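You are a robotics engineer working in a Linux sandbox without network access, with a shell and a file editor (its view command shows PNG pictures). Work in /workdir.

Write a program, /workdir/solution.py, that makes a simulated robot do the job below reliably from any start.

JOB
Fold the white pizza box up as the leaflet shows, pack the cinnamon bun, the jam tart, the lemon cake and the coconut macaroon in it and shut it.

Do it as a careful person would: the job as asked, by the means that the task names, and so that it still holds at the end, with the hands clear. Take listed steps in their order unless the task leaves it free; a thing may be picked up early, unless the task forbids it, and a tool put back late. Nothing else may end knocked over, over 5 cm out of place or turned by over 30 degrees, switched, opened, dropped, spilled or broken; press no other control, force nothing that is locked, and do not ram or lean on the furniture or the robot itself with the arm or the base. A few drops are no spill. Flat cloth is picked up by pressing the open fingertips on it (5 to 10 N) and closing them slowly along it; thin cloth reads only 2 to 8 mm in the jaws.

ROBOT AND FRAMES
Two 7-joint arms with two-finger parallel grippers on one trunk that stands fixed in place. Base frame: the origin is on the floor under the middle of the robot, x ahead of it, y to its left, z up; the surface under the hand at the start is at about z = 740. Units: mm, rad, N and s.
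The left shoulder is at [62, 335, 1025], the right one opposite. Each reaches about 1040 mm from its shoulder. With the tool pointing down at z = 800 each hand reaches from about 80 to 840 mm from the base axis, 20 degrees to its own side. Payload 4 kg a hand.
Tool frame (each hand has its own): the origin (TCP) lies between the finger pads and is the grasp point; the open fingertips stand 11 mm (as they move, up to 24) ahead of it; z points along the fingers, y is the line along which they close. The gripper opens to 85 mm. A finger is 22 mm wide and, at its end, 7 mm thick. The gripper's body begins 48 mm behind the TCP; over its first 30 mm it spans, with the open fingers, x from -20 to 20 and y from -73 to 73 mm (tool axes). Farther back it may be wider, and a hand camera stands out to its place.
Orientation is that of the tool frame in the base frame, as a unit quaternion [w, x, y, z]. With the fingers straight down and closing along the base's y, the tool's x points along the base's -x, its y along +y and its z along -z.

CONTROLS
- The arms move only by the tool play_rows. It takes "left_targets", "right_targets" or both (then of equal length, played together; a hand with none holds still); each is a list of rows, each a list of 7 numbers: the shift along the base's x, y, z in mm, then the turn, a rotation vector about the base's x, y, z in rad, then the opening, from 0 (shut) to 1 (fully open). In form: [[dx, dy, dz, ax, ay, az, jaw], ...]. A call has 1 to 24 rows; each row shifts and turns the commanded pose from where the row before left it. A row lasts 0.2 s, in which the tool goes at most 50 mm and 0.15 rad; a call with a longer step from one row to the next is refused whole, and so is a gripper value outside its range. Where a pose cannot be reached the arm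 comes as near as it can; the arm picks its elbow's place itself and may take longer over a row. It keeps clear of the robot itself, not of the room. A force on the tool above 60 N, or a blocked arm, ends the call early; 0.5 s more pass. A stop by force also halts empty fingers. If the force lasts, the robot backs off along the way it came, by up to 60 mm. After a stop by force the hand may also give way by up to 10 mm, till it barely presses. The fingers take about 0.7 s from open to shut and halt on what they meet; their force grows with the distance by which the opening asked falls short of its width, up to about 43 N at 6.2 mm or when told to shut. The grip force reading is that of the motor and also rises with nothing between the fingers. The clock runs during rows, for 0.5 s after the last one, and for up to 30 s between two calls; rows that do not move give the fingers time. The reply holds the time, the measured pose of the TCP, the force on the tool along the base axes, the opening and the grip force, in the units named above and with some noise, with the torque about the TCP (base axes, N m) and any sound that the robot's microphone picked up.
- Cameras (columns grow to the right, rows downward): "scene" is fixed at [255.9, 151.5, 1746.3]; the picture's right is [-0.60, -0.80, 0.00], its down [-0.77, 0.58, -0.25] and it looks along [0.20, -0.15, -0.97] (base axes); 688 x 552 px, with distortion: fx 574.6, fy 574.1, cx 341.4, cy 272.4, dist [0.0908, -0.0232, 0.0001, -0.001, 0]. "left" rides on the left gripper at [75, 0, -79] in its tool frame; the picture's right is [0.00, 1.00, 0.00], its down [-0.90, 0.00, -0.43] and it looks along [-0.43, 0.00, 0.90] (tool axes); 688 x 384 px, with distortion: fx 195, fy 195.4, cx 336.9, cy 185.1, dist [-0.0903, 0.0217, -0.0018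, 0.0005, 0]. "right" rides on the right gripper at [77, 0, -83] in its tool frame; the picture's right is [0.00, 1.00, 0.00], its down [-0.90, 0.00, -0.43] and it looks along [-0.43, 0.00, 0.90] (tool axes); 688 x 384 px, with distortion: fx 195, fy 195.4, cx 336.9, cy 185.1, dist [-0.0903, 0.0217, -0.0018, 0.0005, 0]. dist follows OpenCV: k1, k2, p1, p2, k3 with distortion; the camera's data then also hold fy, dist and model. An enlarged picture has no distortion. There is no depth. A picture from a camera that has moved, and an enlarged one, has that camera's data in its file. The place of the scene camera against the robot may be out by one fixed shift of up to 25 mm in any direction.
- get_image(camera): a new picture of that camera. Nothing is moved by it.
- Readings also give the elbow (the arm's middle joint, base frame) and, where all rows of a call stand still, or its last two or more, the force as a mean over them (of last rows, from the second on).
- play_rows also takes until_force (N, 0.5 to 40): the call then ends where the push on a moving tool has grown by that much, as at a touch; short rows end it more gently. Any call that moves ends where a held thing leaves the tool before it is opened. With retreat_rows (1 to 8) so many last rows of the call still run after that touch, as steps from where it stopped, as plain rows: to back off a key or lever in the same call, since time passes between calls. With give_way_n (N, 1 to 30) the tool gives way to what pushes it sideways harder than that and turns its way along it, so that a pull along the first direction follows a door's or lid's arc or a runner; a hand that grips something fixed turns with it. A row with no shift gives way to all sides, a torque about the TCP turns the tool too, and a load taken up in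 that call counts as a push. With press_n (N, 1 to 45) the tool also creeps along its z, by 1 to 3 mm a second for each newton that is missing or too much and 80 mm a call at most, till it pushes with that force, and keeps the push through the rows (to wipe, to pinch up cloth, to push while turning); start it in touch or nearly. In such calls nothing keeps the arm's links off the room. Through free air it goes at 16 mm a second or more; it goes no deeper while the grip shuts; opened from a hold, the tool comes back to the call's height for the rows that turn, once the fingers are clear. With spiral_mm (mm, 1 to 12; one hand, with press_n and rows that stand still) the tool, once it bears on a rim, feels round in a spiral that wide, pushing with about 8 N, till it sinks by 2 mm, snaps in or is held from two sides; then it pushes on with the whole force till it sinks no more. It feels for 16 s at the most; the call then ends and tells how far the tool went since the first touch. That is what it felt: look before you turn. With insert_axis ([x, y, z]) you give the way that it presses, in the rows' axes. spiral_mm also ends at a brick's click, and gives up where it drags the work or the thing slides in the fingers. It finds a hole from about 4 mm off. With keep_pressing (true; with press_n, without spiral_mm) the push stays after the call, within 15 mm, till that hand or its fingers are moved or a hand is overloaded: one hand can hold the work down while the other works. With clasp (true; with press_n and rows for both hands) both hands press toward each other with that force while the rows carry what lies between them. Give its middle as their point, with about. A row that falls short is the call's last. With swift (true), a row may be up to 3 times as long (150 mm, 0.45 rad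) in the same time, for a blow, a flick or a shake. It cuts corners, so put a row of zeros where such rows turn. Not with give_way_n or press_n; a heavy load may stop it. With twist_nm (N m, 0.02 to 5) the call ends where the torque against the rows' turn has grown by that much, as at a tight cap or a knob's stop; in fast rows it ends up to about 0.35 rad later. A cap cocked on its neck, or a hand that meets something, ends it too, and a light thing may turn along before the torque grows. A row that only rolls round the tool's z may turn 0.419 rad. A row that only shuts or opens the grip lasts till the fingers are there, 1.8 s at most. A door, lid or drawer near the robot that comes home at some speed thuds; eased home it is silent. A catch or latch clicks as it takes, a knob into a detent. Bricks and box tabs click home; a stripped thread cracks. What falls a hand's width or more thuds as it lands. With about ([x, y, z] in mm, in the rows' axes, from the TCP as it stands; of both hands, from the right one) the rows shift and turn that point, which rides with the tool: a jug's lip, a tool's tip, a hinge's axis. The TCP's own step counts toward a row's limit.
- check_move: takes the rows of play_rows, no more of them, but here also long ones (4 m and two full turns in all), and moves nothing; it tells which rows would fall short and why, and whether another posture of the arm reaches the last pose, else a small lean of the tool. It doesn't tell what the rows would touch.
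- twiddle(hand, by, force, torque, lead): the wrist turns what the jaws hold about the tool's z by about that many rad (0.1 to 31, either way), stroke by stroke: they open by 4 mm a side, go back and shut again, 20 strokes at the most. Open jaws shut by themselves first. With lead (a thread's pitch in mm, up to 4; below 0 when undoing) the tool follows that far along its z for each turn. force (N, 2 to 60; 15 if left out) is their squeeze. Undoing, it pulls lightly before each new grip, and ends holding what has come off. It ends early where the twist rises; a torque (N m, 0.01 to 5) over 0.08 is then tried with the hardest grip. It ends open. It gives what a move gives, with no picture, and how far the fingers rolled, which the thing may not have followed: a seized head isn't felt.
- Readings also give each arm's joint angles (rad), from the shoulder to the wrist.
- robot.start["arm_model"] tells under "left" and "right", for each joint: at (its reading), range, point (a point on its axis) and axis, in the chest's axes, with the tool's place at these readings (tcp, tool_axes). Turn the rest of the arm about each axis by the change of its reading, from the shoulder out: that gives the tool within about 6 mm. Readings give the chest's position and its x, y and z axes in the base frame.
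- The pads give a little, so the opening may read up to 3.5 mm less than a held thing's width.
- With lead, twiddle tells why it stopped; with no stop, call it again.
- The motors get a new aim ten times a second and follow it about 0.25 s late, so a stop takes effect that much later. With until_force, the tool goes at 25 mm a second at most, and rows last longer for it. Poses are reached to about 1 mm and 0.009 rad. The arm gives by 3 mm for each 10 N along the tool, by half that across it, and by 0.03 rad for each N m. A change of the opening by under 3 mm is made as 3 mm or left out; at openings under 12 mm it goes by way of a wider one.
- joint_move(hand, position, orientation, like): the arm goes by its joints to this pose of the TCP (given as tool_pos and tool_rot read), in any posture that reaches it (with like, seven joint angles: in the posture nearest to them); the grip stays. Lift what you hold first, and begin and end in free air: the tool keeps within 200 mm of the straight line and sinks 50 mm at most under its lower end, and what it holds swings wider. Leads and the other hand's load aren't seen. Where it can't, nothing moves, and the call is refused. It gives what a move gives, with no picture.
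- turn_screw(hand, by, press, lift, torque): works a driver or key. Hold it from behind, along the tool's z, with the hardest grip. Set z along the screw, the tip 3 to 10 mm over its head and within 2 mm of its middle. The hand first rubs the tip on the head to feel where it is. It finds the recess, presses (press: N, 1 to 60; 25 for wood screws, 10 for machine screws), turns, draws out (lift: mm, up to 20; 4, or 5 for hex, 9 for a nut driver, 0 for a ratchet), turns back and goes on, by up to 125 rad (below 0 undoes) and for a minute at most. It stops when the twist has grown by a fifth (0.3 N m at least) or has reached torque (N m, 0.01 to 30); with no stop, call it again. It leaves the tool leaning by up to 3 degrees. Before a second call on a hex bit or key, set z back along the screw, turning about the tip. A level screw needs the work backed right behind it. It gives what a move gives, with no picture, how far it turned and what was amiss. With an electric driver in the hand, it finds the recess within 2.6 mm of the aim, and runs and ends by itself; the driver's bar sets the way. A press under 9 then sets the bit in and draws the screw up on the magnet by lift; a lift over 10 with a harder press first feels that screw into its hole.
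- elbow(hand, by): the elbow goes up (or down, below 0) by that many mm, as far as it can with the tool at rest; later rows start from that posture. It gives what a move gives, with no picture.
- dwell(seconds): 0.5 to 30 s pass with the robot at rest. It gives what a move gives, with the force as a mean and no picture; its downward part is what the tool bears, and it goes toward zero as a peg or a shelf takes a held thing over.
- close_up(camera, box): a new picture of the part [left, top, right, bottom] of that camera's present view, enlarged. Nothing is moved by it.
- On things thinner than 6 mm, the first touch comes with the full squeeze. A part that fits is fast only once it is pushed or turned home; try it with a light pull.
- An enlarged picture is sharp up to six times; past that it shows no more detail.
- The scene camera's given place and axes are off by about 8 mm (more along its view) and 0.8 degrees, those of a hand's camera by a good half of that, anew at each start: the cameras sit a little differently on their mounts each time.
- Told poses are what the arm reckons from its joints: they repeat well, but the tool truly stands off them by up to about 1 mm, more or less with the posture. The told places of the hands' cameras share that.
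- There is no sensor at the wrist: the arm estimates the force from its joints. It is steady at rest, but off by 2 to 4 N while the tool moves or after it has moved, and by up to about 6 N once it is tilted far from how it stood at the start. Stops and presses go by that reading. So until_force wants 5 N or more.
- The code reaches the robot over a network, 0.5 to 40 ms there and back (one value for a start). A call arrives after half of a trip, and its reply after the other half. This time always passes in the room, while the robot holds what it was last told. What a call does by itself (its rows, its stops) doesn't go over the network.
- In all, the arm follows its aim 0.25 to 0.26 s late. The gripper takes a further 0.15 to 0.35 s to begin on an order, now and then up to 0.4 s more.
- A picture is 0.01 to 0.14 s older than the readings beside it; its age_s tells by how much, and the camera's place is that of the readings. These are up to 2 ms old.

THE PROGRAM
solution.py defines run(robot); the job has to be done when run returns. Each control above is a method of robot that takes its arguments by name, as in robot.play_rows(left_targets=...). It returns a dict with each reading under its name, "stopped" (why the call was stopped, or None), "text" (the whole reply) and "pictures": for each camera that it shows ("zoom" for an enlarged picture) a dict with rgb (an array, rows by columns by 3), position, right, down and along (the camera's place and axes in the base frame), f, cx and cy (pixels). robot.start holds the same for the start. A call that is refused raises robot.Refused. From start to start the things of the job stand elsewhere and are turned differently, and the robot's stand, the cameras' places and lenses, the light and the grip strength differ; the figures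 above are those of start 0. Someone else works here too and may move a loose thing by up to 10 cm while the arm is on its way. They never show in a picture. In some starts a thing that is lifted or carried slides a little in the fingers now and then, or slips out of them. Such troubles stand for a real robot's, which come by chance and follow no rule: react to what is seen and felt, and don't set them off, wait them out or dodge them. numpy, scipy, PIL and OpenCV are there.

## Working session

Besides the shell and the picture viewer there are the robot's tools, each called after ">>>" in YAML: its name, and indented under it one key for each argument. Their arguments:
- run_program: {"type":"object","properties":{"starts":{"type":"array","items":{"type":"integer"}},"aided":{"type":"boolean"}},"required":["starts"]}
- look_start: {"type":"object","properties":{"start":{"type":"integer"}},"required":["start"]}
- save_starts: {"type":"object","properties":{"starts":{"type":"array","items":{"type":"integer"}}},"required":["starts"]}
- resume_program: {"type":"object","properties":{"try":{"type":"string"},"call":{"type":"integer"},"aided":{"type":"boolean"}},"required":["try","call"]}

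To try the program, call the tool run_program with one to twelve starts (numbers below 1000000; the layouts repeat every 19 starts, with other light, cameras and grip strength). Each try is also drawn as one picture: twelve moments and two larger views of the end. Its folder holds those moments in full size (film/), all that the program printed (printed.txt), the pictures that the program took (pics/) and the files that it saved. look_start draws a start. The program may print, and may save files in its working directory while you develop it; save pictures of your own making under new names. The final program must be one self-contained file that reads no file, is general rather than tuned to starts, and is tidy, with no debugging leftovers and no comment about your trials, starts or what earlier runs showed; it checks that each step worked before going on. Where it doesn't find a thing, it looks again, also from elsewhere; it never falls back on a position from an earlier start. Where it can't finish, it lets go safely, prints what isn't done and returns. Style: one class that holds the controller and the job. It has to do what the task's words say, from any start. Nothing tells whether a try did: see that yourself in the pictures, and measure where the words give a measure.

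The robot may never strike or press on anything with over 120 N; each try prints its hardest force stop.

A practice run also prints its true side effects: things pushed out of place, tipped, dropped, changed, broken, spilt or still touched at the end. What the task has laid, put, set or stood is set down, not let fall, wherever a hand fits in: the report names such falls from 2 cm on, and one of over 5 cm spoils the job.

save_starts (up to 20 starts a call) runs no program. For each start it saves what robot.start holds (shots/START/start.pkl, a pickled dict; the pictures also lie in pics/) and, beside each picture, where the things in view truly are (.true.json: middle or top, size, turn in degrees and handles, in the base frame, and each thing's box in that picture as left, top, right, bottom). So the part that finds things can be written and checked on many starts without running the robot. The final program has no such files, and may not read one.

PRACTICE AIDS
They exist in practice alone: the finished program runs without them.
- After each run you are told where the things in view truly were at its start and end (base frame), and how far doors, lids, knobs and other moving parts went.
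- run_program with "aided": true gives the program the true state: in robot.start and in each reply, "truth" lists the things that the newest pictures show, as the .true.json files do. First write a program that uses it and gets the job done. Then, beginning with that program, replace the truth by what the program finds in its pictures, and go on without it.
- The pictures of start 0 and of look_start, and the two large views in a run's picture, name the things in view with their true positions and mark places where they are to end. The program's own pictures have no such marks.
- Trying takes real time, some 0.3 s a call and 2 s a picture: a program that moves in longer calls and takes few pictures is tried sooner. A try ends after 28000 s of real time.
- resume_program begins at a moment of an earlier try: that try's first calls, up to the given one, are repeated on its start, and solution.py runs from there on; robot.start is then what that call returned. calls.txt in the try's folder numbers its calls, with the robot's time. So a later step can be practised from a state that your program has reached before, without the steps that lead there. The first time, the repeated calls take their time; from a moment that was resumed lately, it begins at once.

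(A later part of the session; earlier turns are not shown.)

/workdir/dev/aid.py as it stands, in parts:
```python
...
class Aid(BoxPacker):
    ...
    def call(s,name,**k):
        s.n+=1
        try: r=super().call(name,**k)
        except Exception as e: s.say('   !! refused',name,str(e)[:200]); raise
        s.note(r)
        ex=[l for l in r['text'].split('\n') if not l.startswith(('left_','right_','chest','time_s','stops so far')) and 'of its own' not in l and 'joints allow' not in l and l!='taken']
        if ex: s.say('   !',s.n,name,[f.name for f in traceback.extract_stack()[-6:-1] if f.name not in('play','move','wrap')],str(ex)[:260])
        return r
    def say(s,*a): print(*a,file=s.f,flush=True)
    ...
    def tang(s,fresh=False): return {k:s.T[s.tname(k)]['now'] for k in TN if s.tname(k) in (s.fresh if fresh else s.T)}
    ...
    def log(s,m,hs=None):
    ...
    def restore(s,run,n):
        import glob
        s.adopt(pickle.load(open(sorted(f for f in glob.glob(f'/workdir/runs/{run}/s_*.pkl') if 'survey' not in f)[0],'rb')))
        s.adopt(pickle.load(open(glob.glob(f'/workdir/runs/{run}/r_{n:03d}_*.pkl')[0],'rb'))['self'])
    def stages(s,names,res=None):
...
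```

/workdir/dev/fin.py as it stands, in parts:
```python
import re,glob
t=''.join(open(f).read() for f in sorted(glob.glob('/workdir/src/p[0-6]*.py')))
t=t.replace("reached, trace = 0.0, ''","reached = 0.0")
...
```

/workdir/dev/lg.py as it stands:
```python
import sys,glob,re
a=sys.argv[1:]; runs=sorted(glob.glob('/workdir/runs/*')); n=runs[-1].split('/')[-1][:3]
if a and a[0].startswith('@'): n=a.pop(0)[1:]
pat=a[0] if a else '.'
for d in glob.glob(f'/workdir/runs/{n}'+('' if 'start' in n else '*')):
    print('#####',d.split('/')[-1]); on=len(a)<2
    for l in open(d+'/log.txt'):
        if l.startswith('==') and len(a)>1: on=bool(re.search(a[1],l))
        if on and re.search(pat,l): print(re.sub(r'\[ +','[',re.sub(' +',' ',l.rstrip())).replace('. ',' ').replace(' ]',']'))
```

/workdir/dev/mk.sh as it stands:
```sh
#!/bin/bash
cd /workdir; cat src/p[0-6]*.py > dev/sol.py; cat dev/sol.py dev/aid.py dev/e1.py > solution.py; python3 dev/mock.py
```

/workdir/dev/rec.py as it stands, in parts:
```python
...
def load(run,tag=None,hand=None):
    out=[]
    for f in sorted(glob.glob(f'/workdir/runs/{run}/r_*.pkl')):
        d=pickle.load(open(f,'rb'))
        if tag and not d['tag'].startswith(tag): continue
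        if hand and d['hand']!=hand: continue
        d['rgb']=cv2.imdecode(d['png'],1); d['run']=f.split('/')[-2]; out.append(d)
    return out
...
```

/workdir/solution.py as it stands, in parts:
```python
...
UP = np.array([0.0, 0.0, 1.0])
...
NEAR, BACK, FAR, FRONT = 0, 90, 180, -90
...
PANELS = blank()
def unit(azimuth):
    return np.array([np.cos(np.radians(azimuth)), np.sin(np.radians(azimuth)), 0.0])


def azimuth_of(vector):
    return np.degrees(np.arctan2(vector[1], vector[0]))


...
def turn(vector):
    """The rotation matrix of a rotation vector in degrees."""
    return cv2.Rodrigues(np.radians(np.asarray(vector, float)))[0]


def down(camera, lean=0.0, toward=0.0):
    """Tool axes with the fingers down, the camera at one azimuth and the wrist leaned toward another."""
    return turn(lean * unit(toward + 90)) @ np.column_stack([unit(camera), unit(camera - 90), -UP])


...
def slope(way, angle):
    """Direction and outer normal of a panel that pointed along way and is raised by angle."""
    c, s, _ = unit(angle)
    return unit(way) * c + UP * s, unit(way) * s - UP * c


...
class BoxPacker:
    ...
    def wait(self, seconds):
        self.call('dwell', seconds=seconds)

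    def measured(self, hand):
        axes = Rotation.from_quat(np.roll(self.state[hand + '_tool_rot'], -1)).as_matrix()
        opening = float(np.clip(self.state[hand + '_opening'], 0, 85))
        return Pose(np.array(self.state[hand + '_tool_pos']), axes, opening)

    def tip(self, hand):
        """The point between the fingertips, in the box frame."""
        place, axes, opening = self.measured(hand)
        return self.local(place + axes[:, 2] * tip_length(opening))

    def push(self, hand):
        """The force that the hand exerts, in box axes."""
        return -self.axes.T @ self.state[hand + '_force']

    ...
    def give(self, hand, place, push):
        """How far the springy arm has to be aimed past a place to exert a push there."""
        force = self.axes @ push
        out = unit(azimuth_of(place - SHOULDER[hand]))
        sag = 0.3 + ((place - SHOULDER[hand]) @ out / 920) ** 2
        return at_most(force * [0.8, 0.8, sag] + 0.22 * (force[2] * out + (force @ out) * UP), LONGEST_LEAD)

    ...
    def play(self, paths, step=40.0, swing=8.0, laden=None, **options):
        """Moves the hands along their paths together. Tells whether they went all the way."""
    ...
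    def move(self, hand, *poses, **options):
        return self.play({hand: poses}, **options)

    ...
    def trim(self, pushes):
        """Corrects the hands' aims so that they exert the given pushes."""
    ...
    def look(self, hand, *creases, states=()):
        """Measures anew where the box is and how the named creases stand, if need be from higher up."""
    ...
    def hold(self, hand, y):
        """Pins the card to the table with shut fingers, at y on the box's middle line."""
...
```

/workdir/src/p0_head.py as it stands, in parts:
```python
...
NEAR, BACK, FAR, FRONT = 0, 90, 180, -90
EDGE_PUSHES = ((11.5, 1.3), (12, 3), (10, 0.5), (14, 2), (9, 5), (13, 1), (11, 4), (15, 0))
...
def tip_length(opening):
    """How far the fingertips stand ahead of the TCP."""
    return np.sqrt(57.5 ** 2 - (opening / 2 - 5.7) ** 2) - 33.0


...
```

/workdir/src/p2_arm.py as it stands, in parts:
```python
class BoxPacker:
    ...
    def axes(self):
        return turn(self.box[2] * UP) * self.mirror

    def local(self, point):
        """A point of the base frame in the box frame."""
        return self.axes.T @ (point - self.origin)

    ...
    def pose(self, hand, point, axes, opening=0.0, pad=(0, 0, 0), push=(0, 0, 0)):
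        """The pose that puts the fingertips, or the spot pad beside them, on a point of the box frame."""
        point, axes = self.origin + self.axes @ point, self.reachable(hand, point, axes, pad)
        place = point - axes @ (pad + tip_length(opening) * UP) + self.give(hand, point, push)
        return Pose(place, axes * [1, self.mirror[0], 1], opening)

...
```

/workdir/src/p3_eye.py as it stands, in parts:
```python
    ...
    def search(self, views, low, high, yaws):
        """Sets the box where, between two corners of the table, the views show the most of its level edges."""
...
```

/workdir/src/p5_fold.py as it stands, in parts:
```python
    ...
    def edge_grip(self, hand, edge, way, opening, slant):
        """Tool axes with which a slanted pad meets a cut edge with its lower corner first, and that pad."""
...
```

```bash
cd /workdir && python3 dev/lg.py @059_start76 '.' 'fold_lid' | grep -v -E ' see (hold|lift)' | cut -c1-230; for s in 45 73 76 77 78 81 82 88 90 94; do echo -n "$s: "; grep -E '^ \||^==' runs/059_start$s/log.txt | awk '/^==/{printf "%s ", substr($2,6,4);next}{n=split($0,a,"|"); split(a[n],b," "); printf "%s(%d) ", b[1], n-1}'; echo; done
```

```text
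##### 059_start76
== fold_lid call 381 t 652.7
384 see stand_up 0.80 mv1 err(-0.4,0.6,-0.1)
388 push l[1.4 165.7 6.7] P[3 -1 -32] r[66.6 206.9 5.8] P[-2 0 -6] w58.0/1.7 box(0.5,-0.6,0.2 tilt1) FL62
 |0 r22 N2 T-6
394 see stand_up 0.81 mv1 err(-0.2,0.4,-0.1)
398 push l[1.3 165.9 6.6] P[2 0 -32] r[65.8 207.4 3.8] P[-2 -1 -6] w57.6/1.9 box(0.3,-0.4,0.1 tilt1)
 |-6 r21 N2 T-6
404 see stand_up 0.78 mv1 err(-0.1,0.5,-0.0)
408 push l[1.4 165.8 6.7] P[3 -2 -31] r[72.3 205.4 2] P[-3 0 -5] w58.8/1.5 box(0.1,-0.5,0.0 tilt1)
 |-8 r28 N3 T-5
414 see stand_up 0.81 mv1 err(0.1,0.5,0.1)
418 push l[1.4 165.8 6.7] P[3 -1 -32] r[62.6 205.6 3.2] P[-2 2 -5] w57.6/1.1 box(-0.1,-0.3,-0.1 tilt1)
 |-9 r18 N2 T-5
424 see stand_up 0.81 mv1 err(-0.2,0.3,-0.0)
428 push l[1.6 166 6.4] P[1 0 -32] r[71.8 208.9 1.2] P[-1 -1 -4] w57.6/1.9 box(0.4,-0.5,0.1 tilt1)
 |-10 r27 N1 T-4
434 see stand_up 0.83 mv0 err(0.6,0.4,0.2)
438 push l[1.4 166 6.4] P[3 -1 -32] r[67.1 206.9 2.5] P[-3 -1 -5] w58.0/2.3 box(-0.6,-0.4,-0.2 tilt1)
 |-8 r23 N2 T-5
444 see stand_up 0.80 mv1 err(0.1,0.5,0.1)
448 push l[1.6 165.8 6.4] P[2 -1 -30] r[69.3 208.2 1.4] P[-3 0 -3] w58.0/1.2 box(-0.1,-0.5,-0.1 tilt1)
 |-11 r25 N2 T-4
454 see stand_up 0.81 mv0 err(0.4,0.3,0.2)
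458 push l[1.4 166 6.3] P[2 1 -33] r[63.3 207.9 3.4] P[-3 0 -6] w58.0/2.1 box(-0.4,-0.3,-0.2 tilt1)
 |-7 r19 N3 T-6
FAILED JobFailed('a wing does not stay up')
real 1190 sim 774.2
45: y side 18(5) 24(6) 62(11) 28(6) 33(7) 63(11) ears fron 66(10) back 63(10) lid 29(5) 35(6) 62(9) 21(6) 29(7) 29(7) 64(10) all  
73: y side 23(6) 28(7) 62(10) 34(7) 60(9) ears fron 57(10) 
76: y side 29(6) 33(7) 66(11) 25(7) 19(6) 61(11) ears fron 55(9) back 43(8) 48(8) lid 0(1) -6(1) -8(1) -9(1) -10(1) -8(1) -11(1) -7(1) 
77: y side 24(6) 56(10) 30(6) 56(9) 38(2) 35(1) ears fron 60(10) back 66(10) lid 38(7) 49(7) 36(7) 56(8) 61(10) 21(7) 29(8) 61(11) all  
78: y side 57(10) 55(10) ears fron 57(10) back 56(9) lid 38(7) 67(10) 60(10) all  
81: y side 61(10) 55(10) ears fron 62(10) back 66(9) lid 56(9) 64(10) all  
82: y side 58(10) 56(10) ears fron 57(10) back 59(9) lid 53(8) 65(9) 57(9) all  
88: y side 30(6) 57(10) 36(8) 66(10) ears fron 58(10) back 62(9) lid 55(8) 61(7) 29(1) 33(1) 26(6) 34(6) 60(8) all 
90: y side 23(5) 29(6) 56(10) 29(7) 69(10) ears fron 56(10) back 62(9) lid 33(6) 36(6) 37(7) 67(9) 27(6) 68(9) all  
94: y side 63(11) 26(6) 55(10) ears fron 65(11) back 63(9) lid 28(5) 32(6) 43(7) 68(9) 22(6) 30(7) 59(10) all  
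```

```bash
cd /workdir && python3 - <<'E'
import pickle,cv2,numpy as np,glob,sys
sys.path.insert(0,'dev')
exec(''.join(open(f).read() for f in sorted(glob.glob('src/p[0-6]*.py')))+open('dev/aid.py').read())
s=Aid.__new__(Aid); s.restore('059_start76',384)
np.set_printoptions(precision=3)
print(s.box,s.aim['right'].place)
for f,sl in EDGE_PUSHES:
    ax,pad=s.edge_grip('right',np.array([113.6,203,0]),NEAR,56,sl)
    p=s.pose('right',np.array([113.6,203,0]),ax,56,pad)
    print(sl,ax[:,0],ax[:,2],pad,s.local(p.place+p.axes[:,2]*tip_length(56)))
E
for s in 18 45 47 49 60 61 67 70 72 73 74; do echo -n "$s: "; grep -E '^ \||^==' runs/048_start$s/log.txt | awk '/^==/{printf "%s ", substr($2,6,4);next}{n=split($0,a,"|"); split(a[n],b," "); printf "%s(%d) ", b[1], n-1}'; echo; done; sed -n '/def lift_edge/,/self.log(.push/p' src_045b/p5_fold.py
```

```text
[507.25  -57.883 180.553] [ 509.835 -325.871  894.217]
1.3 [0.034 0.999 0.019] [-0.208  0.026 -0.978] [ 0. 28.  0.] [ 86.229 203.825   5.842]
3 [0.063 0.996 0.056] [-0.208  0.068 -0.976] [ 0. 28.  0.] [ 86.269 204.397   5.921]
0.5 [0.02  1.    0.004] [-0.208  0.009 -0.978] [ 0. 28.  0.] [ 86.218 203.536   5.825]
2 [-0.046  0.998 -0.034] [-0.208 -0.043 -0.977] [ 0. 28.  0.] [ 86.242 201.936   5.867]
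5 [0.097 0.992 0.083] [-0.208  0.102 -0.973] [ 0. 28.  0.] [ 86.347 205.16    6.052]
1 [-0.029  0.999 -0.02 ] [-0.208 -0.026 -0.978] [ 0. 28.  0.] [ 86.224 202.322   5.839]
4 [0.08  0.994 0.07 ] [-0.208  0.085 -0.974] [ 0. 28.  0.] [ 86.304 204.78    5.98 ]
0 [-0.012  1.     0.003] [-0.208  0.    -0.978] [ 0. 28.  0.] [ 86.214 202.658   5.821]
18: y side 3(1) 5(3) 4(3) 4(2) 5(3) 56(11) 6(3) 60(11) ears fron 63(11) back 63(9) lid 29(6) 64(9) 65(10) all  
45: y side 63(11) 32(6) 31(5) 30(6) 28(6) 34(6) 56(11) ears fron 58(10) back 60(9) lid 1(2) 3(2) 2(3) 2(3) -0(2) 2(4) 4(4) 
47: y side 55(10) 56(10) ears fron 56(10) back 60(10) lid 11(3) 1(1) 2(2) 56(9) 60(10) all  
49: y side 58(10) 62(11) ears fron 61(10) back 59(9) lid 66(9) 62(10) all  
60: y side 57(10) 56(10) ears fron 58(10) back 57(9) lid 9(3) 62(9) 66(10) all  
61: y side 65(10) 63(11) ears fron 57(10) back 61(9) lid 66(9) 58(9) all  
67: y side 64(11) 64(10) ears fron 58(10) back 56(9) lid 65(9) 65(10) all  
70: y side 60(10) 63(11) ears fron 60(10) back 68(9) lid 67(9) 64(10) all  
72: y side 57(9) 64(11) ears fron 59(11) back 60(9) lid 61(9) 61(10) all  
73: y side 65(11) 2(1) 2(1) 1(1) 1(1) 4(1) 6(2) 2(1) 
74: y side 64(11) 65(11) ears fron 65(11) back 67(10) lid 65(10) 62(10) all  
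    def lift_edge(self, hand, name, y, force):
        """Raises a lying panel by pushing on its cut edge with the pad of an open finger and dragging that up."""
        panel = PANELS[name]
        out = unit(panel.way)
        sideways = panel.way in (NEAR, FAR)
        hinge = np.array([panel.hinge[0], y if sideways else panel.hinge[1], 0])
        axes, opening = down(BACK if sideways else FAR, 12, panel.way), 56
        pad = np.array([0, opening / 2 * np.sign(axes[:, 1] @ out), 0])

        def at(radius, height, push=(0, 0, 0)):
            return self.pose(hand, hinge + radius * out + height * UP, axes, opening, pad, push)

        radius, gap, _ = panel.length * unit(max(self.angles[name], 0))
        height = max(gap - 5, 0)
        ground = -6 * UP * (height == 0)
        self.move(hand, self.risen(hand, 80), at(radius + 8, 80), at(radius + 8, height + 8))
        self.move(hand, at(radius + 8, height, ground), at(radius, height, ground),
                  at(radius - 2, height, ground - 8 * out), step=4)
        for _ in range(2):
            ground[2] = min(ground[2], self.push(hand)[2]) if height == 0 else self.push(hand)[2]
            self.trim({hand: ground - force * out, self.holder: force / 4 * out - 32 * UP})
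        self.log('push')
```

```bash
cd /workdir && ls runs/059_start76/film | tr '\n' ' '; python3 - <<'E'
import pickle,cv2,numpy as np,glob
ims=[]
for f in sorted(glob.glob('runs/059_start76/r_39[01]*'))[:2]:
    d=pickle.load(open(f,'rb')); ims.append(cv2.imdecode(d['png'],1)[...,::-1]); print(f)
cv2.imwrite('/tmp/a.png',np.hstack(ims))
E
cut -c1-200 runs/055_start18/log.txt | head -30
```

```text
00_0s.png 01_29s.png 02_71s.png 03_96s.png 04_137s.png 05_173s.png 06_245s.png 07_309s.png 08_433s.png 09_539s.png 10_701s.png 11_775s.png runs/059_start76/r_390_l.pkl
runs/059_start76/r_391_r.pkl
40 see run 0.94 mv0  err(0.6,0.0,-0.0) 
lean 12 sides (0, -1.5, 1.5)
yaw  0.0 ... [ 4.9  4.9 11.9] [ 376.6 -203.9   13.8]
yaw -2.0 ... [-4.8 -3.6 11.3] [ 369.7 -205.8   17. ]
yaw  2.0 ... [-4.9 -4.5 11.7] [ 367.8 -206.4   17.9]
lean 7 sides (0, -1.5, 1.5)
yaw  0.0 ... [-4.9 -4.9 11.9] [ 365.6 -206.4   18.9]
yaw -2.0 ... [-4.9 -4.9 11.9] [ 362.1 -207.7   20.7]
yaw  2.0 ... [-4.9 -4.9 11.9] [ 359.4 -207.8   22.2]
188 push l[-96.7   8.7   7. ] P[11  1 -6] w58.0/6.5 r[ -6.3 -31.8   6.3] P[ -5   1 -32] box(0.0,0.0,0.0) 
 |1 r48 N11 T-6 |2 r47 N12 T-1 |6 r47 N10 T2 |11 r47 N9 T3 |14 r47 N10 T4 |25 r35 N-2 T1
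196 see lift_edge 0.92 mv2  err(0.3,0.7,0.1) 
```

View /tmp/a.png

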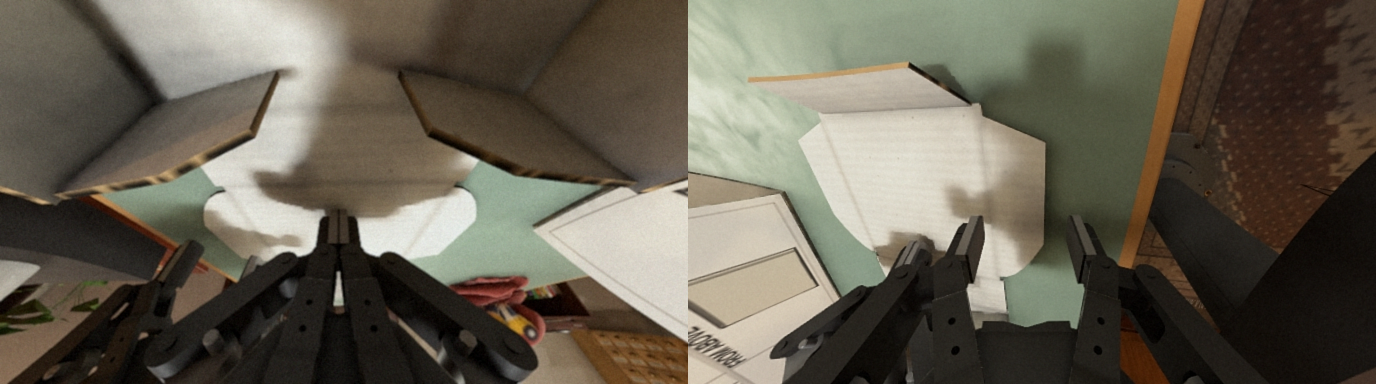

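```bash
cd /workdir && ls runs/059_start84/ | head -30 | tr '\n' ' '; cat > dev/lift.py <<'E'
class D(Aid):
    def probe(s,hand,name,y,force=11.5,lean=12,skew=0,roll=0,opening=56,top=13,follow=0,hold=3,press=5):
        panel=PANELS[name]; out=unit(panel.way); hinge=np.array([panel.hinge[0],y,0]); cam=BACK
        axes=turn(roll*out)@down(cam+skew,lean,panel.way); sg=np.sign(unit(cam-90)@out); pad=np.array([0,opening/2*sg,0])
        at=lambda r,h,push=(0,0,0): s.pose(hand,hinge+r*out+h*UP,axes,opening,pad,push)
        def corner():
            p,a,o=s.measured(hand); yv=s.axes.T@a[:,1]; return s.tip(hand)+yv*np.sign(yv@out)*o/2-hinge
        def st():
            s.call('get_image',camera=hand); A=s.tang(True).get(name)
            if A is None: s.call('get_image',camera=s.holder); A=s.tang(True).get(name,np.nan)
            al,un=slope(panel.way,A); c=corner()-1.5*UP
            return A,f"|{A:.1f} d{panel.length-c@al:.1f} h{1.5-c@un:.1f} N{-s.push(hand)@al:.0f} T{-s.push(hand)@un:.0f} "
        L=panel.length; g=-press*UP
        s.move(hand,at(L+8,25),at(L+8,8)); s.move(hand,at(L+8,0,g),at(L,0,g),at(L-2,0,g-8*out),step=4)
        for _ in range(2):
            g[2]=min(g[2],s.push(hand)[2]); s.trim({hand:g-force*out,s.holder:force/4*out-32*UP})
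        m=s.axes.T@s.measured(hand).axes
        A,tr=st(); tr=f"F{force} L{lean} s{skew} r{roll} o{opening} {-np.degrees([m[:,0]@out,m[2,0],m[:,2]@out])} "+tr
        for i in range(14):
            c=corner(); ang=azimuth_of((c@out,c[2])); al,un=slope(panel.way,ang); pr=-s.push(hand)@al
            if pr<.35*force or c@al<L-12 or A>top-2: break
            step=s.give(hand,s.aim[hand].place,.7*(pr-force)*al)-s.axes@slope(panel.way,ang+3)[1]*4
            s.move(hand,s.aim[hand]._replace(place=s.aim[hand].place+step),step=3); A,t=st(); tr+=t
        if hold and pr>.35*force: s.wait(hold); tr+='W'+st()[1]
        s.say(tr); c=corner(); pinned=s.aim[s.holder]
        eased=s.measured(s.holder).place+s.give(s.holder,pinned.place,-28*UP)
        s.play({hand:[at(c@out,c[2]+3),at(L+14,c[2]+15)],s.holder:[pinned._replace(place=eased)]},step=15)
E
cat dev/lift.py - > dev/e1.py <<'E'
    def exp(s):
        for k in (dict(),dict(skew=2,roll=-1.3),dict(skew=2,roll=1.3),dict(lean=5),dict(lean=3,opening=80),dict(lean=20),dict(force=7),dict(lean=5,force=7),dict(lean=5,force=16),dict(lean=5,skew=4),dict(lean=5,skew=-4)):
            s.hold(s.fore,-30); s.probe('right',('side',1),5,**k)
def run(robot):
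    s=D(robot); s.restore('059_start84',38); s.look('right'); s.stages(['exp'])
E
cat src/p[0-6]*.py dev/aid.py dev/e1.py > solution.py; python3 -c "import ast;ast.parse(open('solution.py').read())"
```

```text
calls.txt film film.png log.txt pics printed.txt q_032.pkl q_038.pkl q_049.pkl q_052.pkl q_063.pkl q_066.pkl q_077.pkl q_080.pkl q_091.pkl q_094.pkl q_107.pkl q_112.pkl q_124.pkl q_128.pkl q_134.pkl q_147.pkl q_150.pkl q_161.pkl r_004_l.pkl r_005_r.pkl r_007_l.pkl r_008_r.pkl r_011_r.pkl r_013_r.pkl 
```

>>> resume_program:
  try: "059_start84"
  call: 38
  aided: true

```text
start 84: the program ran to its end; ended at 176 s after 99 calls; force stops 0; side effects: cake box is still touched; picture: runs/062_start84/film.png
truly, at the start (base frame, mm): white pizza box middle [619.0, -272.0, 741.0], turned 158.0 degrees; cinnamon bun middle [530.0, 26.0, 759.0], turned 48.0 degrees; white pizza box inside top [619.0, -274.0, 743.0], turned 158.0 degrees; jam tart middle [587.0, 88.0, 759.0], turned 128.0 degrees; lemon cake middle [468.0, 82.0, 760.0], turned -152.0 degrees; coconut macaroon middle [524.0, 144.0, 761.0], turned -72.0 degrees; white pizza box right back ear middle [487.0, -333.0, 741.0], turned to 0.0 degrees (shut 90.0, open 0.0); white pizza box right side middle [525.0, -235.0, 741.0], turned to -0.0 degrees (shut 90.0, open 0.0); small cake board middle [527.0, 85.0, 744.0], turned -132.0 degrees; white pizza box back wall middle [580.0, -371.0, 741.0], turned to -0.0 degrees (shut 90.0, open 0.0); white pizza box right lid wing middle [457.0, -434.0, 741.0], turned to 0.0 degrees (shut 90.0, open 0.0); white pizza box right front ear middle [565.0, -135.0, 741.0], turned to -0.0 degrees (shut 90.0, open 0.0); white pizza box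 lid middle [543.0, -465.0, 741.0], turned to 0.0 degrees (shut 90.0, open 0.0); white pizza box front wall middle [659.0, -173.0, 741.0], turned to -0.0 degrees (shut 90.0, open 0.0); white pizza box wall top middle [669.0, -147.0, 741.0], turned to -0.0 degrees (shut 90.0, open 0.0); white pizza box left back ear middle [674.0, -408.0, 741.0], turned to 0.0 degrees (shut 90.0, open 0.0)
truly, at the end (base frame, mm): white pizza box middle [635.0, -275.0, 741.0], turned 162.0 degrees; cinnamon bun middle [530.0, 26.0, 759.0], turned 48.0 degrees; white pizza box inside top [634.0, -277.0, 743.0], turned 162.0 degrees; jam tart middle [587.0, 88.0, 759.0], turned 128.0 degrees; lemon cake middle [468.0, 82.0, 760.0], turned -152.0 degrees; coconut macaroon middle [524.0, 144.0, 761.0], turned -72.0 degrees; white pizza box right side middle [539.0, -244.0, 742.0], turned to 0.8 degrees (shut 90.0, open 0.0); white pizza box front wall middle [668.0, -174.0, 742.0], turned to 0.1 degrees (shut 90.0, open 0.0); white pizza box wall top middle [677.0, -148.0, 742.0], turned to -0.0 degrees (shut 90.0, open 0.0); white pizza box right back ear middle [506.0, -344.0, 742.0], turned to 0.0 degrees (shut 90.0, open 0.0); white pizza box right front ear middle [572.0, -142.0, 742.0], turned to 0.0 degrees (shut 90.0, open 0.0); white pizza box left side middle [731.0, -307.0, 742.0], turned to 0.0 degrees (shut 90.0, open 0.0); white pizza box inner wall middle [685.0, -122.0, 742.0], turned to -0.0 degrees (shut 90.0, open 0.0); white pizza box left front ear middle [764.0, -205.0, 742.0], turned to 0.0 degrees (shut 90.0, open 0.0); white pizza box back wall middle [602.0, -376.0, 741.0], turned to 0.0 degrees (shut 90.0, open 0.0); white pizza box left back ear middle [698.0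, -407.0, 742.0], turned to 0.0 degrees (shut 90.0, open 0.0)
truly, parts that move: white pizza box right back ear turns from 90 (shut) to 0 (open) degrees: 0 at the start, 0 to 0 on the way, 0 at the end; white pizza box right side turns from 90 (shut) to 0 (open) degrees: -0 at the start, -0 to 10.5 on the way, 0.8 at the end; white pizza box back wall turns from 90 (shut) to 0 (open) degrees: -0 at the start, -0 to -0 on the way, 0 at the end; white pizza box right lid wing turns from 90 (shut) to 0 (open) degrees: 0 at the start, 0 to 0 on the way, 0 at the end; white pizza box right front ear turns from 90 (shut) to 0 (open) degrees: -0 at the start, -0 to -0 on the way, 0 at the end; white pizza box lid turns from 90 (shut) to 0 (open) degrees: 0 at the start, 0 to 0 on the way, -0 at the end; white pizza box front wall turns from 90 (shut) to 0 (open) degrees: -0 at the start, -0 to 0.1 on the way, 0.1 at the end; white pizza box wall top turns from 90 (shut) to 0 (open) degrees: -0 at the start, -0 to -0 on the way, -0 at the end
```

```bash
cd /workdir && cat runs/062_*/log.txt | cut -c1-330
```

```text
40 see run 0.98 mv1  err(0.7,0.9,0.0) 
== exp call 40 t 70.2
F11.5 L12 s0 r0 o56 [ 0.2 -0.2 10.8] |-0.0 d2.1 h0.4 N11 T-5 |1.8 d4.7 h0.9 N9 T1 |6.4 d5.7 h1.2 N9 T2 |10.5 d6.3 h1.6 N8 T3 |0.0 d19.4 h15.8 N-1 T0 
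F11.5 L12 s2 r-1.3 o56 [ 1.9  0.7 10.9] |-0.0 d8.0 h0.4 N10 T-5 |1.9 d9.0 h1.0 N9 T1 |6.7 d10.4 h2.0 N9 T3 |0.1 d21.9 h11.7 N-1 T-1 
F11.5 L12 s2 r1.3 o56 [ 1.9 -1.7 11.7] |-0.0 d18.5 h2.7 N1 T-4 
F11.5 L5 s0 r0 o56 [ 0.1 -0.2  4. ] |-0.0 d10.8 h-0.4 N10 T-4 |2.3 d12.3 h0.1 N9 T1 W|2.3 d12.4 h0.2 N9 T1 
F11.5 L3 s0 r0 o80 [ 0.3 -0.1  2.2] |0.8 d12.2 h-0.9 N9 T-3 W|0.8 d12.3 h-1.0 N9 T-3 
F11.5 L20 s0 r0 o56 [ 0.3 -0.1 18.7] |1.2 d12.9 h0.2 N10 T-6 W|1.2 d13.0 h0.2 N10 T-6 
F7 L12 s0 r0 o56 [ 0.1 -0.  11.6] |1.3 d12.8 h-0.3 N3 T-3 W|1.3 d12.8 h-0.3 N3 T-4 
F7 L5 s0 r0 o56 [ 0.1 -0.1  4.6] |1.1 d12.3 h-0.8 N1 T-1 
F16 L5 s0 r0 o56 [ 0.4 -0.2  3.7] |0.8 d15.9 h-0.7 N12 T-3 W|0.8 d16.2 h-0.9 N12 T-3 
F11.5 L5 s4 r0 o56 [ 3.9 -0.2  4.5] |1.2 d16.8 h-0.9 N7 T-4 W|1.2 d16.9 h-1.0 N7 T-4 
F11.5 L5 s-4 r0 o56 [-3.7  0.   4.6] |0.7 d15.6 h-0.8 N7 T-2 W|0.6 d15.7 h-0.8 N7 T-3 
real 142 sim 175.8
```

```bash
cd /workdir && python3 - <<'E'
import glob,re
for f in sorted(glob.glob('runs/059_start[479][05]/log.txt'))+['runs/059_start94/log.txt','runs/048_start45/log.txt']:
    L=open(f).read().split('\n'); print(f)
    for i,l in enumerate(L):
        if l.startswith(' |'):
            p=L[i-1]; m=re.search(r'[lr]\[ *([-\d.]+) +([-\d.]+) +([-\d.]+) *\] P\[[^]]*\] w([\d./]+)',p)
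            if abs(float(m[1]))<30 or l.count('|')<5: continue
            print(f'{float(m[1]):.0f},{float(m[2]):.0f} {m[4]}',re.sub(r' ([rNT])',r'\1',l).replace('|',''))
E
grep -h bent runs/059_start{45,82}/log.txt | cut -c1-100
```

```text
runs/059_start45/log.txt
-96,6 58.0/5.3  0r47N12T-6 1r47N14T1 6r47N12T2 11r47N11T5 18r39N1T1
-96,7 58.0/4.7  1r47N10T-7 2r47N13T1 6r47N12T4 11r47N13T4 17r47N11T7 24r39N1T0
-96,4 57.6/5.7  1r47N10T-7 2r47N12T-1 7r47N12T3 11r47N11T4 15r47N9T5 20r47N9T7 25r47N9T7 35r47N11T8 44r47N9T7 53r48N10T8 62r48N9T8
96,6 58.3/7.2  1r47N11T-9 1r47N12T-0 6r46N8T3 11r46N9T3 16r45N11T6 28r38N-2T0
97,7 58.8/8.1  1r48N11T-12 2r48N11T-4 5r47N10T1 10r46N12T3 14r46N10T4 19r46N10T5 33r38N-1T-1
97,6 58.3/6.6  3r48N10T-12 3r48N10T-3 6r48N9T0 10r47N8T3 15r47N8T4 20r46N12T5 24r47N9T6 33r47N9T6 44r47N10T6 54r48N11T4 63r49N13T5
83,204 59.2/7.2  0r39N12T-9 1r37N11T0 7r38N8T2 13r37N10T4 29r30N-1T-2
84,204 59.2/7.0  1r39N11T-13 1r39N12T-5 5r38N9T2 11r37N9T4 17r36N9T5 35r29N-1T-1
84,204 59.2/6.8  2r39N10T-15 2r39N10T-5 6r39N8T1 12r38N7T3 18r37N9T6 25r37N8T7 38r37N9T6 50r38N11T5 62r39N10T5
-84,204 58.8/6.3  -0r39N11T-11 0r38N14T-4 2r38N15T1 8r38N11T4 14r38N11T7 21r31N2T1
-84,208 58.3/5.8  0r40N11T-12 1r39N14T-5 4r38N15T1 8r38N11T3 14r38N11T7 19r38N12T7 29r29N0T1
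-85,206 58.0/5.0  2r40N11T-13 3r39N13T-6 5r39N13T1 9r39N9T5 14r40N9T5 20r40N10T8 29r34N2T1
-84,207 59.2/7.3  2r39N13T-14 2r39N17T-6 4r39N17T1 9r39N13T2 14r39N14T4 19r39N15T7 25r39N12T6 38r39N12T7 49r39N12T7 64r34N6T6
runs/059_start90/log.txt
96,6 58.9/7.0  0r47N12T-7 1r47N11T-0 6r46N9T2 10r46N9T4 23r37N-1T-0
96,7 59.3/7.4  1r47N12T-7 1r47N11T-2 5r47N11T2 10r47N12T4 16r46N10T5 29r38N-0T0
96,7 58.9/6.6  1r47N10T-8 1r47N10T-1 4r47N9T1 9r47N10T2 14r47N10T4 18r47N9T4 25r47N8T4 35r47N11T5 46r47N11T5 56r48N10T5
-95,8 58.5/5.7  0r46N12T-6 1r45N13T-1 5r45N11T1 11r45N11T3 15r45N11T5 20r45N11T6 29r37N0T-0
-96,9 58.9/6.2  4r46N11T-6 4r45N14T-1 9r45N12T2 14r45N12T3 19r45N12T5 25r45N11T5 35r46N11T6 44r45N10T5 55r40N6T4 69r35N3T4
84,206 59.3/7.8  0r39N11T-12 1r39N11T-4 4r39N10T2 10r39N12T5 15r39N10T6 33r31N-0T-0
84,206 59.3/8.0  1r39N12T-15 1r39N12T-7 4r39N9T-1 10r38N10T2 15r37N11T4 36r29N-1T-1
86,206 58.5/6.1  1r42N10T-15 1r40N7T-5 3r39N8T1 8r39N9T3 14r39N8T5 19r39N8T7 37r32N-0T0
84,204 58.9/8.2  3r39N13T-17 3r39N13T-10 4r39N12T-2 9r38N13T2 16r37N13T4 22r37N11T5 33r37N12T7 48r37N12T7 67r35N3T5
-83,205 58.1/7.3  0r39N12T-5 1r39N14T1 8r39N12T3 12r39N10T4 18r38N12T6 27r31N-0T1
-83,206 58.5/6.5  3r38N12T-7 4r38N15T-0 9r38N12T2 14r38N13T4 20r38N12T6 27r38N10T6 38r38N10T5 51r36N7T3 68r30N4T5
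runs/059_start94/log.txt
-97,3 57.7/5.5  1r48N10T-8 1r48N12T-3 4r46N8T0 9r46N12T1 13r46N10T3 18r45N12T5 23r46N10T5 34r46N11T4 43r46N10T4 53r47N11T5 63r48N12T6
96,3 58.0/6.3  1r47N12T-9 1r47N11T-3 5r47N10T-0 9r47N11T3 14r47N12T3 26r38N-0T-1
96,1 58.8/8.2  2r47N13T-9 2r48N11T-4 5r47N12T1 9r47N13T2 14r47N13T3 18r47N11T5 23r48N11T4 35r48N12T4 45r48N13T4 55r49N13T5
83,199 58.0/6.8  1r39N12T-8 2r39N11T-1 7r39N10T2 13r38N9T3 28r30N-1T-2
83,200 58.5/7.0  2r38N12T-11 2r38N11T-3 5r38N12T1 11r38N12T3 16r38N11T3 32r32N0T-1
83,200 58.5/7.2  2r38N12T-11 3r39N9T-3 7r39N11T2 12r38N10T3 17r38N11T4 23r39N9T4 43r34N2T-1
83,201 58.8/8.5  6r39N15T-11 6r39N15T-3 9r39N14T1 15r39N14T3 20r39N14T4 26r39N15T4 40r40N13T4 54r38N8T4 68r35N6T4
-84,202 58.5/7.8  1r39N12T-11 1r39N14T-6 2r39N13T-0 9r39N13T2 14r39N13T2 22r31N1T-2
-84,202 58.5/7.4  1r40N12T-13 2r40N15T-6 3r38N13T0 8r39N12T1 14r39N12T4 19r38N14T4 30r31N-1T-1
-85,200 57.7/6.7  3r40N10T-13 3r40N12T-6 5r39N13T-1 10r39N11T1 15r40N11T4 19r40N9T5 25r40N10T5 37r40N9T5 48r41N10T4 59r41N11T5
runs/048_start45/log.txt
-96,5 58.3/5.5  0r47N12T-7 2r46N13T0 6r46N14T3 10r46N13T5 15r46N12T7 21r46N10T7 26r46N10T8 36r46N11T8 45r47N11T7 54r47N9T8 63r47N11T8
95,6 58.8/6.7  0r46N11T-8 2r46N10T1 7r46N10T3 12r45N10T5 18r44N9T6 32r37N-2T-1
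94,7 58.8/7.7  3r45N13T-7 4r44N11T1 9r44N11T3 16r42N12T5 31r32N-1T0
96,7 59.2/7.0  2r47N11T-12 2r47N9T-1 7r47N8T2 12r46N8T2 16r46N8T4 30r38N-1T-1
96,6 58.8/8.4  2r47N12T-14 2r47N12T-5 5r46N9T1 10r45N11T3 16r45N10T4 28r37N-2T-3
96,6 60.0/10.7  2r47N16T-15 2r46N14T-6 5r44N13T1 9r43N12T5 16r41N12T4 34r31N-2T0
97,7 58.8/7.4  2r48N10T-16 3r48N10T-7 3r48N9T1 7r48N6T2 12r47N8T2 16r47N9T4 21r47N6T5 27r47N8T5 37r47N9T4 45r48N10T5 56r48N8T4
87 bent r[-52.1   5.7  25.8] P[ 19   1 -13] box(1.4,-1.1,-0.3) fS143 fFE-15 fBE-15
96 bent r[-47.5   4.8  25.4] P[ 11   1 -26] box(0.4,-1.2,-0.1) fS149 fFE-31 fBE-31
170 bent r[54.   5.2 22.4] P[-16  -4 -21] box(-2.3,-1.7,0.7) nS144 nFE-19 nBE-19
404 bent r[ 48.2 204.3  14.3] P[-2  0 -4] box(0.1,0.5,0.2 tilt2) BW2 nW165
479 bent r[-47.  206.   12.9] P[ 6  0 -6] box(-0.4,0.7,-0.1 tilt2) fW169
57 bent r[54.2  4.6 24.9] P[-14  -4 -13] box(-0.2,-1.0,0.3) nS143 nFE-14 nBE-14
66 bent r[45.5  5.5 26.5] P[-10  -5 -22] box(0.3,-0.9,0.0) nS149 nFE-32 nBE-32
108 bent r[-52.4   7.1  28. ] P[  9   0 -10] box(0.7,-0.7,0.0) fS142 fFE-12 fBE-12
117 bent r[-46.8   6.6  26.9] P[  5  -1 -22] box(0.4,-0.8,0.2) fS147 fFE-28 fBE-28
340 bent r[ 49.7 202.5  15.1] P[-4  1 -4] box(0.0,-0.6,0.0 tilt1) nW163
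367 bent r[-44.9 203.6  14.5] P[ 1  0 -3] box(-0.3,-0.3,-0.1 tilt1) fW166
```

```bash
cd /workdir && sed -i 's/if pr<.35\*force or c@al<L-12 or A>top-2: break/if pr<.35*force or c@al<L-16 or A>top-2: break/' dev/lift.py && cat dev/lift.py - > dev/e1.py <<'E'
    def exp(s):
        for k in (dict(skew=2,roll=-1.3),dict(),dict(lean=5,opening=80),dict(lean=3.5,opening=80),dict(lean=5,opening=80,skew=3),dict(lean=5,opening=80,skew=-3),dict(lean=5,opening=80,force=8),dict(lean=8,opening=80)):
            s.hold(s.fore,168); s.probe('right',('wing',1),203,top=8,hold=0,**k); s.say(s.state['right_joint angles']); s.look('right')
def run(robot):
    s=D(robot); s.restore('059_start76',384); s.look('right'); s.stages(['exp'])
E
cat src/p[0-6]*.py dev/aid.py dev/e1.py > solution.py; python3 -c "import ast;ast.parse(open('solution.py').read())"
```

```text
(no output)
```

>>> resume_program:
  try: "059_start76"
  call: 384
  aided: true

```text
start 76: the program ran to its end; ended at 740 s after 97 calls; force stops 0; side effects: cake box lid is still touched; picture: runs/063_start76/film.png
truly, at the start (base frame, mm): white pizza box middle [530.0, -80.0, 741.0], turned 164.0 degrees; cinnamon bun middle [423.0, 157.0, 759.0], turned 9.0 degrees; white pizza box inside top [529.0, -82.0, 743.0], turned 164.0 degrees; jam tart middle [506.0, 170.0, 759.0], turned 89.0 degrees; lemon cake middle [410.0, 240.0, 760.0], turned 169.0 degrees; coconut macaroon middle [492.0, 253.0, 761.0], turned -111.0 degrees; small cake board middle [458.0, 205.0, 744.0], turned -171.0 degrees; white pizza box right side middle [432.0, -53.0, 741.0], turned to -0.0 degrees (shut 90.0, open 0.0); white pizza box right back ear middle [404.0, -155.0, 741.0], turned to 0.0 degrees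 (shut 90.0, open 0.0); white pizza box back wall middle [501.0, -183.0, 741.0], turned to -0.0 degrees (shut 90.0, open 0.0); white pizza box right front ear middle [462.0, 50.0, 741.0], turned to -0.0 degrees (shut 90.0, open 0.0); white pizza box front wall middle [558.0, 22.0, 741.0], turned to -0.0 degrees (shut 90.0, open 0.0); white pizza box right lid wing middle [385.0, -258.0, 741.0], turned to 0.0 degrees (shut 90.0, open 0.0); white pizza box left side middle [627.0, -108.0, 741.0], turned to -0.0 degrees (shut 90.0, open 0.0); white pizza box lid middle [473.0, -280.0, 741.0], turned to 0.0 degrees (shut 90.0, open 0.0); white pizza box wall top middle [566.0, 49.0, 741.0], turned to -0.0 degrees (shut 90.0, open 0.0)
truly, at the end (base frame, mm): white pizza box middle [507.0, -58.0, 743.0], turned -179.0 degrees; jam tart middle [506.0, 170.0, 759.0], turned 89.0 degrees; lemon cake middle [410.0, 240.0, 760.0], turned 169.0 degrees; coconut macaroon middle [492.0, 253.0, 761.0], turned -111.0 degrees; white pizza box right lid wing middle [421.0, -270.0, 742.0], turned to 0.5 degrees (shut 90.0, open 0.0); white pizza box back wall middle [510.0, -164.0, 741.0], turned to 1.4 degrees (shut 90.0, open 0.0); white pizza box lid middle [512.0, -265.0, 741.0], turned to 0.0 degrees (shut 90.0, open 0.0); white pizza box right back ear middle [459.0, -132.0, 766.0], turned to 100.9 degrees (shut 90.0, open 0.0); white pizza box left back ear middle [558.0, -130.0, 766.0], turned to 100.2 degrees (shut 90.0, open 0.0); white pizza box left lid wing middle [603.0, -266.0, 742.0], turned to 0.1 degrees (shut 90.0, open 0.0); white pizza box lid flap middle [514.0, -351.0, 759.0], turned to 62.1 degrees (shut 90.0, open 0.0); white pizza box right side middle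 [431.0, -60.0, 768.0], turned to 90.0 degrees (shut 90.0, open 0.0); white pizza box left side middle [584.0, -57.0, 768.0], turned to 90.0 degrees (shut 90.0, open 0.0); white pizza box wall top middle [506.0, 20.0, 794.0], turned to 92.0 degrees (shut 90.0, open 0.0); white pizza box front wall middle [505.0, 24.0, 770.0], turned to 89.4 degrees (shut 90.0, open 0.0); pizza box leaflet middle [809.0, -59.0, 873.0], turned -96.0 degrees
truly, parts that move: white pizza box right side turns from 90 (shut) to 0 (open) degrees: -0 at the start, -0 to 160 on the way, 90 at the end; white pizza box right back ear turns from 90 (shut) to 0 (open) degrees: 0 at the start, -75.5 to 172 on the way, 100.9 at the end; white pizza box back wall turns from 90 (shut) to 0 (open) degrees: -0 at the start, -0.9 to 3 on the way, 1.4 at the end; white pizza box right front ear turns from 90 (shut) to 0 (open) degrees: -0 at the start, -75.6 to 146.9 on the way, 89.6 at the end; white pizza box front wall turns from 90 (shut) to 0 (open) degrees: -0 at the start, -0 to 90.4 on the way, 89.4 at the end; white pizza box right lid wing turns from 90 (shut) to 0 (open) degrees: 0 at the start, 0 to 10 on the way, 0.5 at the end; white pizza box left side turns from 90 (shut) to 0 (open) degrees: -0 at the start, -0 to 159.7 on the way, 90 at the end; white pizza box lid turns from 90 (shut) to 0 (open) degrees: 0 at the start, -1 to 10.1 on the way, 0 at the end
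```

```bash
cd /workdir && cat runs/063_*/log.txt | grep -v ' see ' | cut -c1-330; ls runs/063_start76/pics/*.png | tail -32 | head -8
```

```text
== exp call 386 t 656.2
F11.5 L12 s2 r-1.3 o56 [ 2.   0.8 11.8] |0.0 d17.4 h-0.8 N2 T-5 
[0.225, 0.552, 0.03, 2.381, -0.113, 0.0, -1.616]
F11.5 L12 s0 r0 o56 [ 0.2  0.1 11.5] |0.0 d15.0 h-0.5 N4 T-6 |0.0 d18.3 h4.0 N3 T1 
[0.279, 0.534, 0.08, 2.379, -0.157, 0.021, -1.613]
F11.5 L5 s0 r0 o80 [ 0.2 -0.1  3.3] |0.0 d0.7 h-0.1 N11 T-12 |0.1 d0.7 h-0.1 N12 T-5 |1.7 d1.2 h0.1 N12 T1 |6.4 d1.3 h0.2 N11 T3 
[0.241, 0.588, 0.066, 2.217, -0.084, 0.25, -1.66]
   ! 424 play_rows ['stages', 'exp', 'probe'] ['stopped in row 2 (right hand): the held thing left the tool; the commanded pose is now the measured one']
F11.5 L3.5 s0 r0 o80 [0.3 0.1 1.9] |1.1 d1.0 h-1.0 N11 T-9 |4.0 d3.0 h-0.5 N12 T2 |10.0 d3.2 h-0.2 N11 T5 
[0.246, 0.579, 0.075, 2.182, -0.105, 0.319, -1.646]
F11.5 L5 s3 r0 o80 [ 2.9 -0.2  3.8] |0.1 d0.8 h-0.0 N11 T-4 |1.9 d0.8 h-0.1 N11 T1 |7.0 d1.1 h-0.0 N11 T3 
[0.253, 0.576, 0.073, 2.201, -0.094, 0.279, -1.6]
F11.5 L5 s-3 r0 o80 [-2.5  0.2  3.9] |0.4 d1.2 h-0.2 N11 T-5 |2.7 d1.3 h0.1 N11 T1 |7.6 d1.5 h-0.1 N11 T3 
[0.264, 0.574, 0.101, 2.204, -0.15, 0.279, -1.637]
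F8 L5 s0 r0 o80 [0.2 0.1 4.2] |0.3 d1.1 h0.1 N8 T-5 |2.1 d1.2 h0.0 N9 T1 |7.3 d1.3 h0.1 N7 T3 
[0.257, 0.576, 0.087, 2.197, -0.117, 0.284, -1.62]
F11.5 L8 s0 r0 o80 [ 0.1 -0.   6.7] |0.4 d1.0 h0.2 N11 T-5 |2.0 d1.5 h0.1 N12 T0 |7.3 d1.6 h0.2 N11 T2 
[0.272, 0.555, 0.096, 2.257, -0.136, 0.194, -1.607]
real 138 sim 739.4
runs/063_start76/pics/453_right.png
runs/063_start76/pics/458_right.png
runs/063_start76/pics/460_right.png
runs/063_start76/pics/462_right.png
runs/063_start76/pics/464_right.png
runs/063_start76/pics/466_left.png
runs/063_start76/pics/467_right.png
runs/063_start76/pics/472_right.png
```

```bash
cd /workdir && cat dev/lift.py - > dev/e1.py <<'E'
    def exp(s):
        for k in (dict(lean=6,opening=66),dict(lean=7),dict(lean=12,opening=80),dict(),dict(lean=15,opening=80),dict(lean=18),dict(lean=10),dict(lean=8,opening=45)):
            s.hold(s.fore,168); s.probe('right',('wing',1),203,top=1,hold=0,**k); s.say(s.state['right_joint angles'][5]); s.look('right')
def run(robot):
    s=D(robot); s.restore('059_start76',384); s.look('right'); s.stages(['exp'])
E
cat src/p[0-6]*.py dev/aid.py dev/e1.py > solution.py; python3 -c "import ast;ast.parse(open('solution.py').read())"
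```

```text
(no output)
```

>>> resume_program:
  try: "059_start76"
  call: 384
  aided: true

```text
start 76: the program ran to its end; ended at 721 s after 66 calls; force stops 0; side effects: cake box lid is still touched; picture: runs/064_start76/film.png
truly, at the start (base frame, mm): white pizza box middle [530.0, -80.0, 741.0], turned 164.0 degrees; cinnamon bun middle [423.0, 157.0, 759.0], turned 9.0 degrees; white pizza box inside top [529.0, -82.0, 743.0], turned 164.0 degrees; jam tart middle [506.0, 170.0, 759.0], turned 89.0 degrees; lemon cake middle [410.0, 240.0, 760.0], turned 169.0 degrees; coconut macaroon middle [492.0, 253.0, 761.0], turned -111.0 degrees; small cake board middle [458.0, 205.0, 744.0], turned -171.0 degrees; white pizza box right side middle [432.0, -53.0, 741.0], turned to -0.0 degrees (shut 90.0, open 0.0); white pizza box right back ear middle [404.0, -155.0, 741.0], turned to 0.0 degrees (shut 90.0, open 0.0); white pizza box back wall middle [501.0, -183.0, 741.0], turned to -0.0 degrees (shut 90.0, open 0.0); white pizza box right front ear middle [462.0, 50.0, 741.0], turned to -0.0 degrees (shut 90.0, open 0.0); white pizza box front wall middle [558.0, 22.0, 741.0], turned to -0.0 degrees (shut 90.0, open 0.0); white pizza box right lid wing middle [385.0, -258.0, 741.0], turned to 0.0 degrees (shut 90.0, open 0.0); white pizza box left side middle [627.0, -108.0, 741.0], turned to -0.0 degrees (shut 90.0, open 0.0); white pizza box lid middle [473.0, -280.0, 741.0], turned to 0.0 degrees (shut 90.0, open 0.0); white pizza box wall top middle [566.0, 49.0, 741.0], turned to -0.0 degrees (shut 90.0, open 0.0)
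truly, at the end (base frame, mm): white pizza box middle [508.0, -57.0, 743.0], turned -179.0 degrees; jam tart middle [506.0, 170.0, 759.0], turned 89.0 degrees; lemon cake middle [410.0, 240.0, 760.0], turned 169.0 degrees; coconut macaroon middle [492.0, 253.0, 761.0], turned -111.0 degrees; white pizza box right lid wing middle [419.0, -268.0, 742.0], turned to 0.3 degrees (shut 90.0, open 0.0); white pizza box back wall middle [509.0, -163.0, 741.0], turned to 1.2 degrees (shut 90.0, open 0.0); white pizza box lid middle [510.0, -264.0, 741.0], turned to 0.0 degrees (shut 90.0, open 0.0); white pizza box right back ear middle [459.0, -131.0, 766.0], turned to 100.9 degrees (shut 90.0, open 0.0); white pizza box left back ear middle [558.0, -130.0, 766.0], turned to 100.2 degrees (shut 90.0, open 0.0); white pizza box left lid wing middle [600.0, -267.0, 742.0], turned to 0.1 degrees (shut 90.0, open 0.0); white pizza box lid flap middle [510.0, -350.0, 759.0], turned to 62.2 degrees (shut 90.0, open 0.0); white pizza box right side middle [431.0, -58.0, 768.0], turned to 90.0 degrees (shut 90.0, open 0.0); white pizza box left side middle [584.0, -57.0, 768.0], turned to 90.0 degrees (shut 90.0, open 0.0); white pizza box wall top middle [507.0, 20.0, 794.0], turned to 92.0 degrees (shut 90.0, open 0.0); white pizza box front wall middle [507.0, 24.0, 770.0], turned to 89.4 degrees (shut 90.0, open 0.0); pizza box leaflet middle [809.0, -59.0, 873.0], turned -96.0 degrees
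truly, parts that move: white pizza box right side turns from 90 (shut) to 0 (open) degrees: -0 at the start, -0 to 90 on the way, 90 at the end; white pizza box right back ear turns from 90 (shut) to 0 (open) degrees: 0 at the start, 0 to 100.9 on the way, 100.9 at the end; white pizza box back wall turns from 90 (shut) to 0 (open) degrees: -0 at the start, -0 to 1.2 on the way, 1.2 at the end; white pizza box right front ear turns from 90 (shut) to 0 (open) degrees: -0 at the start, -0 to -0 on the way, -0 at the end; white pizza box front wall turns from 90 (shut) to 0 (open) degrees: -0 at the start, -0 to 89.4 on the way, 89.4 at the end; white pizza box right lid wing turns from 90 (shut) to 0 (open) degrees: 0 at the start, 0 to 0.3 on the way, 0.3 at the end; white pizza box left side turns from 90 (shut) to 0 (open) degrees: -0 at the start, -0 to 90 on the way, 90 at the end; white pizza box lid turns from 90 (shut) to 0 (open) degrees: 0 at the start, 0 to 0 on the way, 0 at the end
```

```bash
cd /workdir && cat runs/064_*/log.txt | grep -v ' see ' | cut -c1-330; python3 - <<'E'
import cv2,glob,numpy as np
fs=sorted(glob.glob('runs/063_start76/pics/*right.png')); print(fs[:8])
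ims=[cv2.resize(cv2.imread(f)[120:300,220:480],None,fx=2.5,fy=2.5,interpolation=cv2.INTER_CUBIC) for f in (fs[1],fs[6])]
cv2.imwrite('/tmp/a.png',np.hstack(ims))
E
```

```text
== exp call 386 t 656.2
F11.5 L6 s0 r0 o66 [0.3 0.1 4.6] |0.1 d1.4 h0.2 N11 T-10 
0.208
F11.5 L7 s0 r0 o56 [0.4 0.  5.6] |0.1 d0.5 h0.2 N11 T-10 
0.173
F11.5 L12 s0 r0 o80 [ 0.2 -0.  10.4] |0.1 d1.5 h0.8 N11 T-11 
0.035
F11.5 L12 s0 r0 o56 [ 0.4 -0.  10.4] |0.2 d1.3 h0.5 N11 T-13 
0.021
F11.5 L15 s0 r0 o80 [ 0.2  0.1 14.6] |0.0 d16.2 h0.6 N3 T-4 
-0.068
F11.5 L18 s0 r0 o56 [ 0.2  0.1 17.5] |0.0 d18.5 h1.6 N3 T-7 
-0.194
F11.5 L10 s0 r0 o56 [ 0.3 -0.   8.8] |0.1 d0.9 h0.4 N10 T-12 
0.082
F11.5 L8 s0 r0 o45 [0.3 0.  6.7] |0.1 d0.8 h0.1 N11 T-10 
0.138
real 107 sim 720.1
['runs/063_start76/pics/432_right.png', 'runs/063_start76/pics/434_right.png', 'runs/063_start76/pics/439_right.png', 'runs/063_start76/pics/443_right.png', 'runs/063_start76/pics/448_right.png', 'runs/063_start76/pics/450_right.png', 'runs/063_start76/pics/453_right.png', 'runs/063_start76/pics/458_right.png']
```

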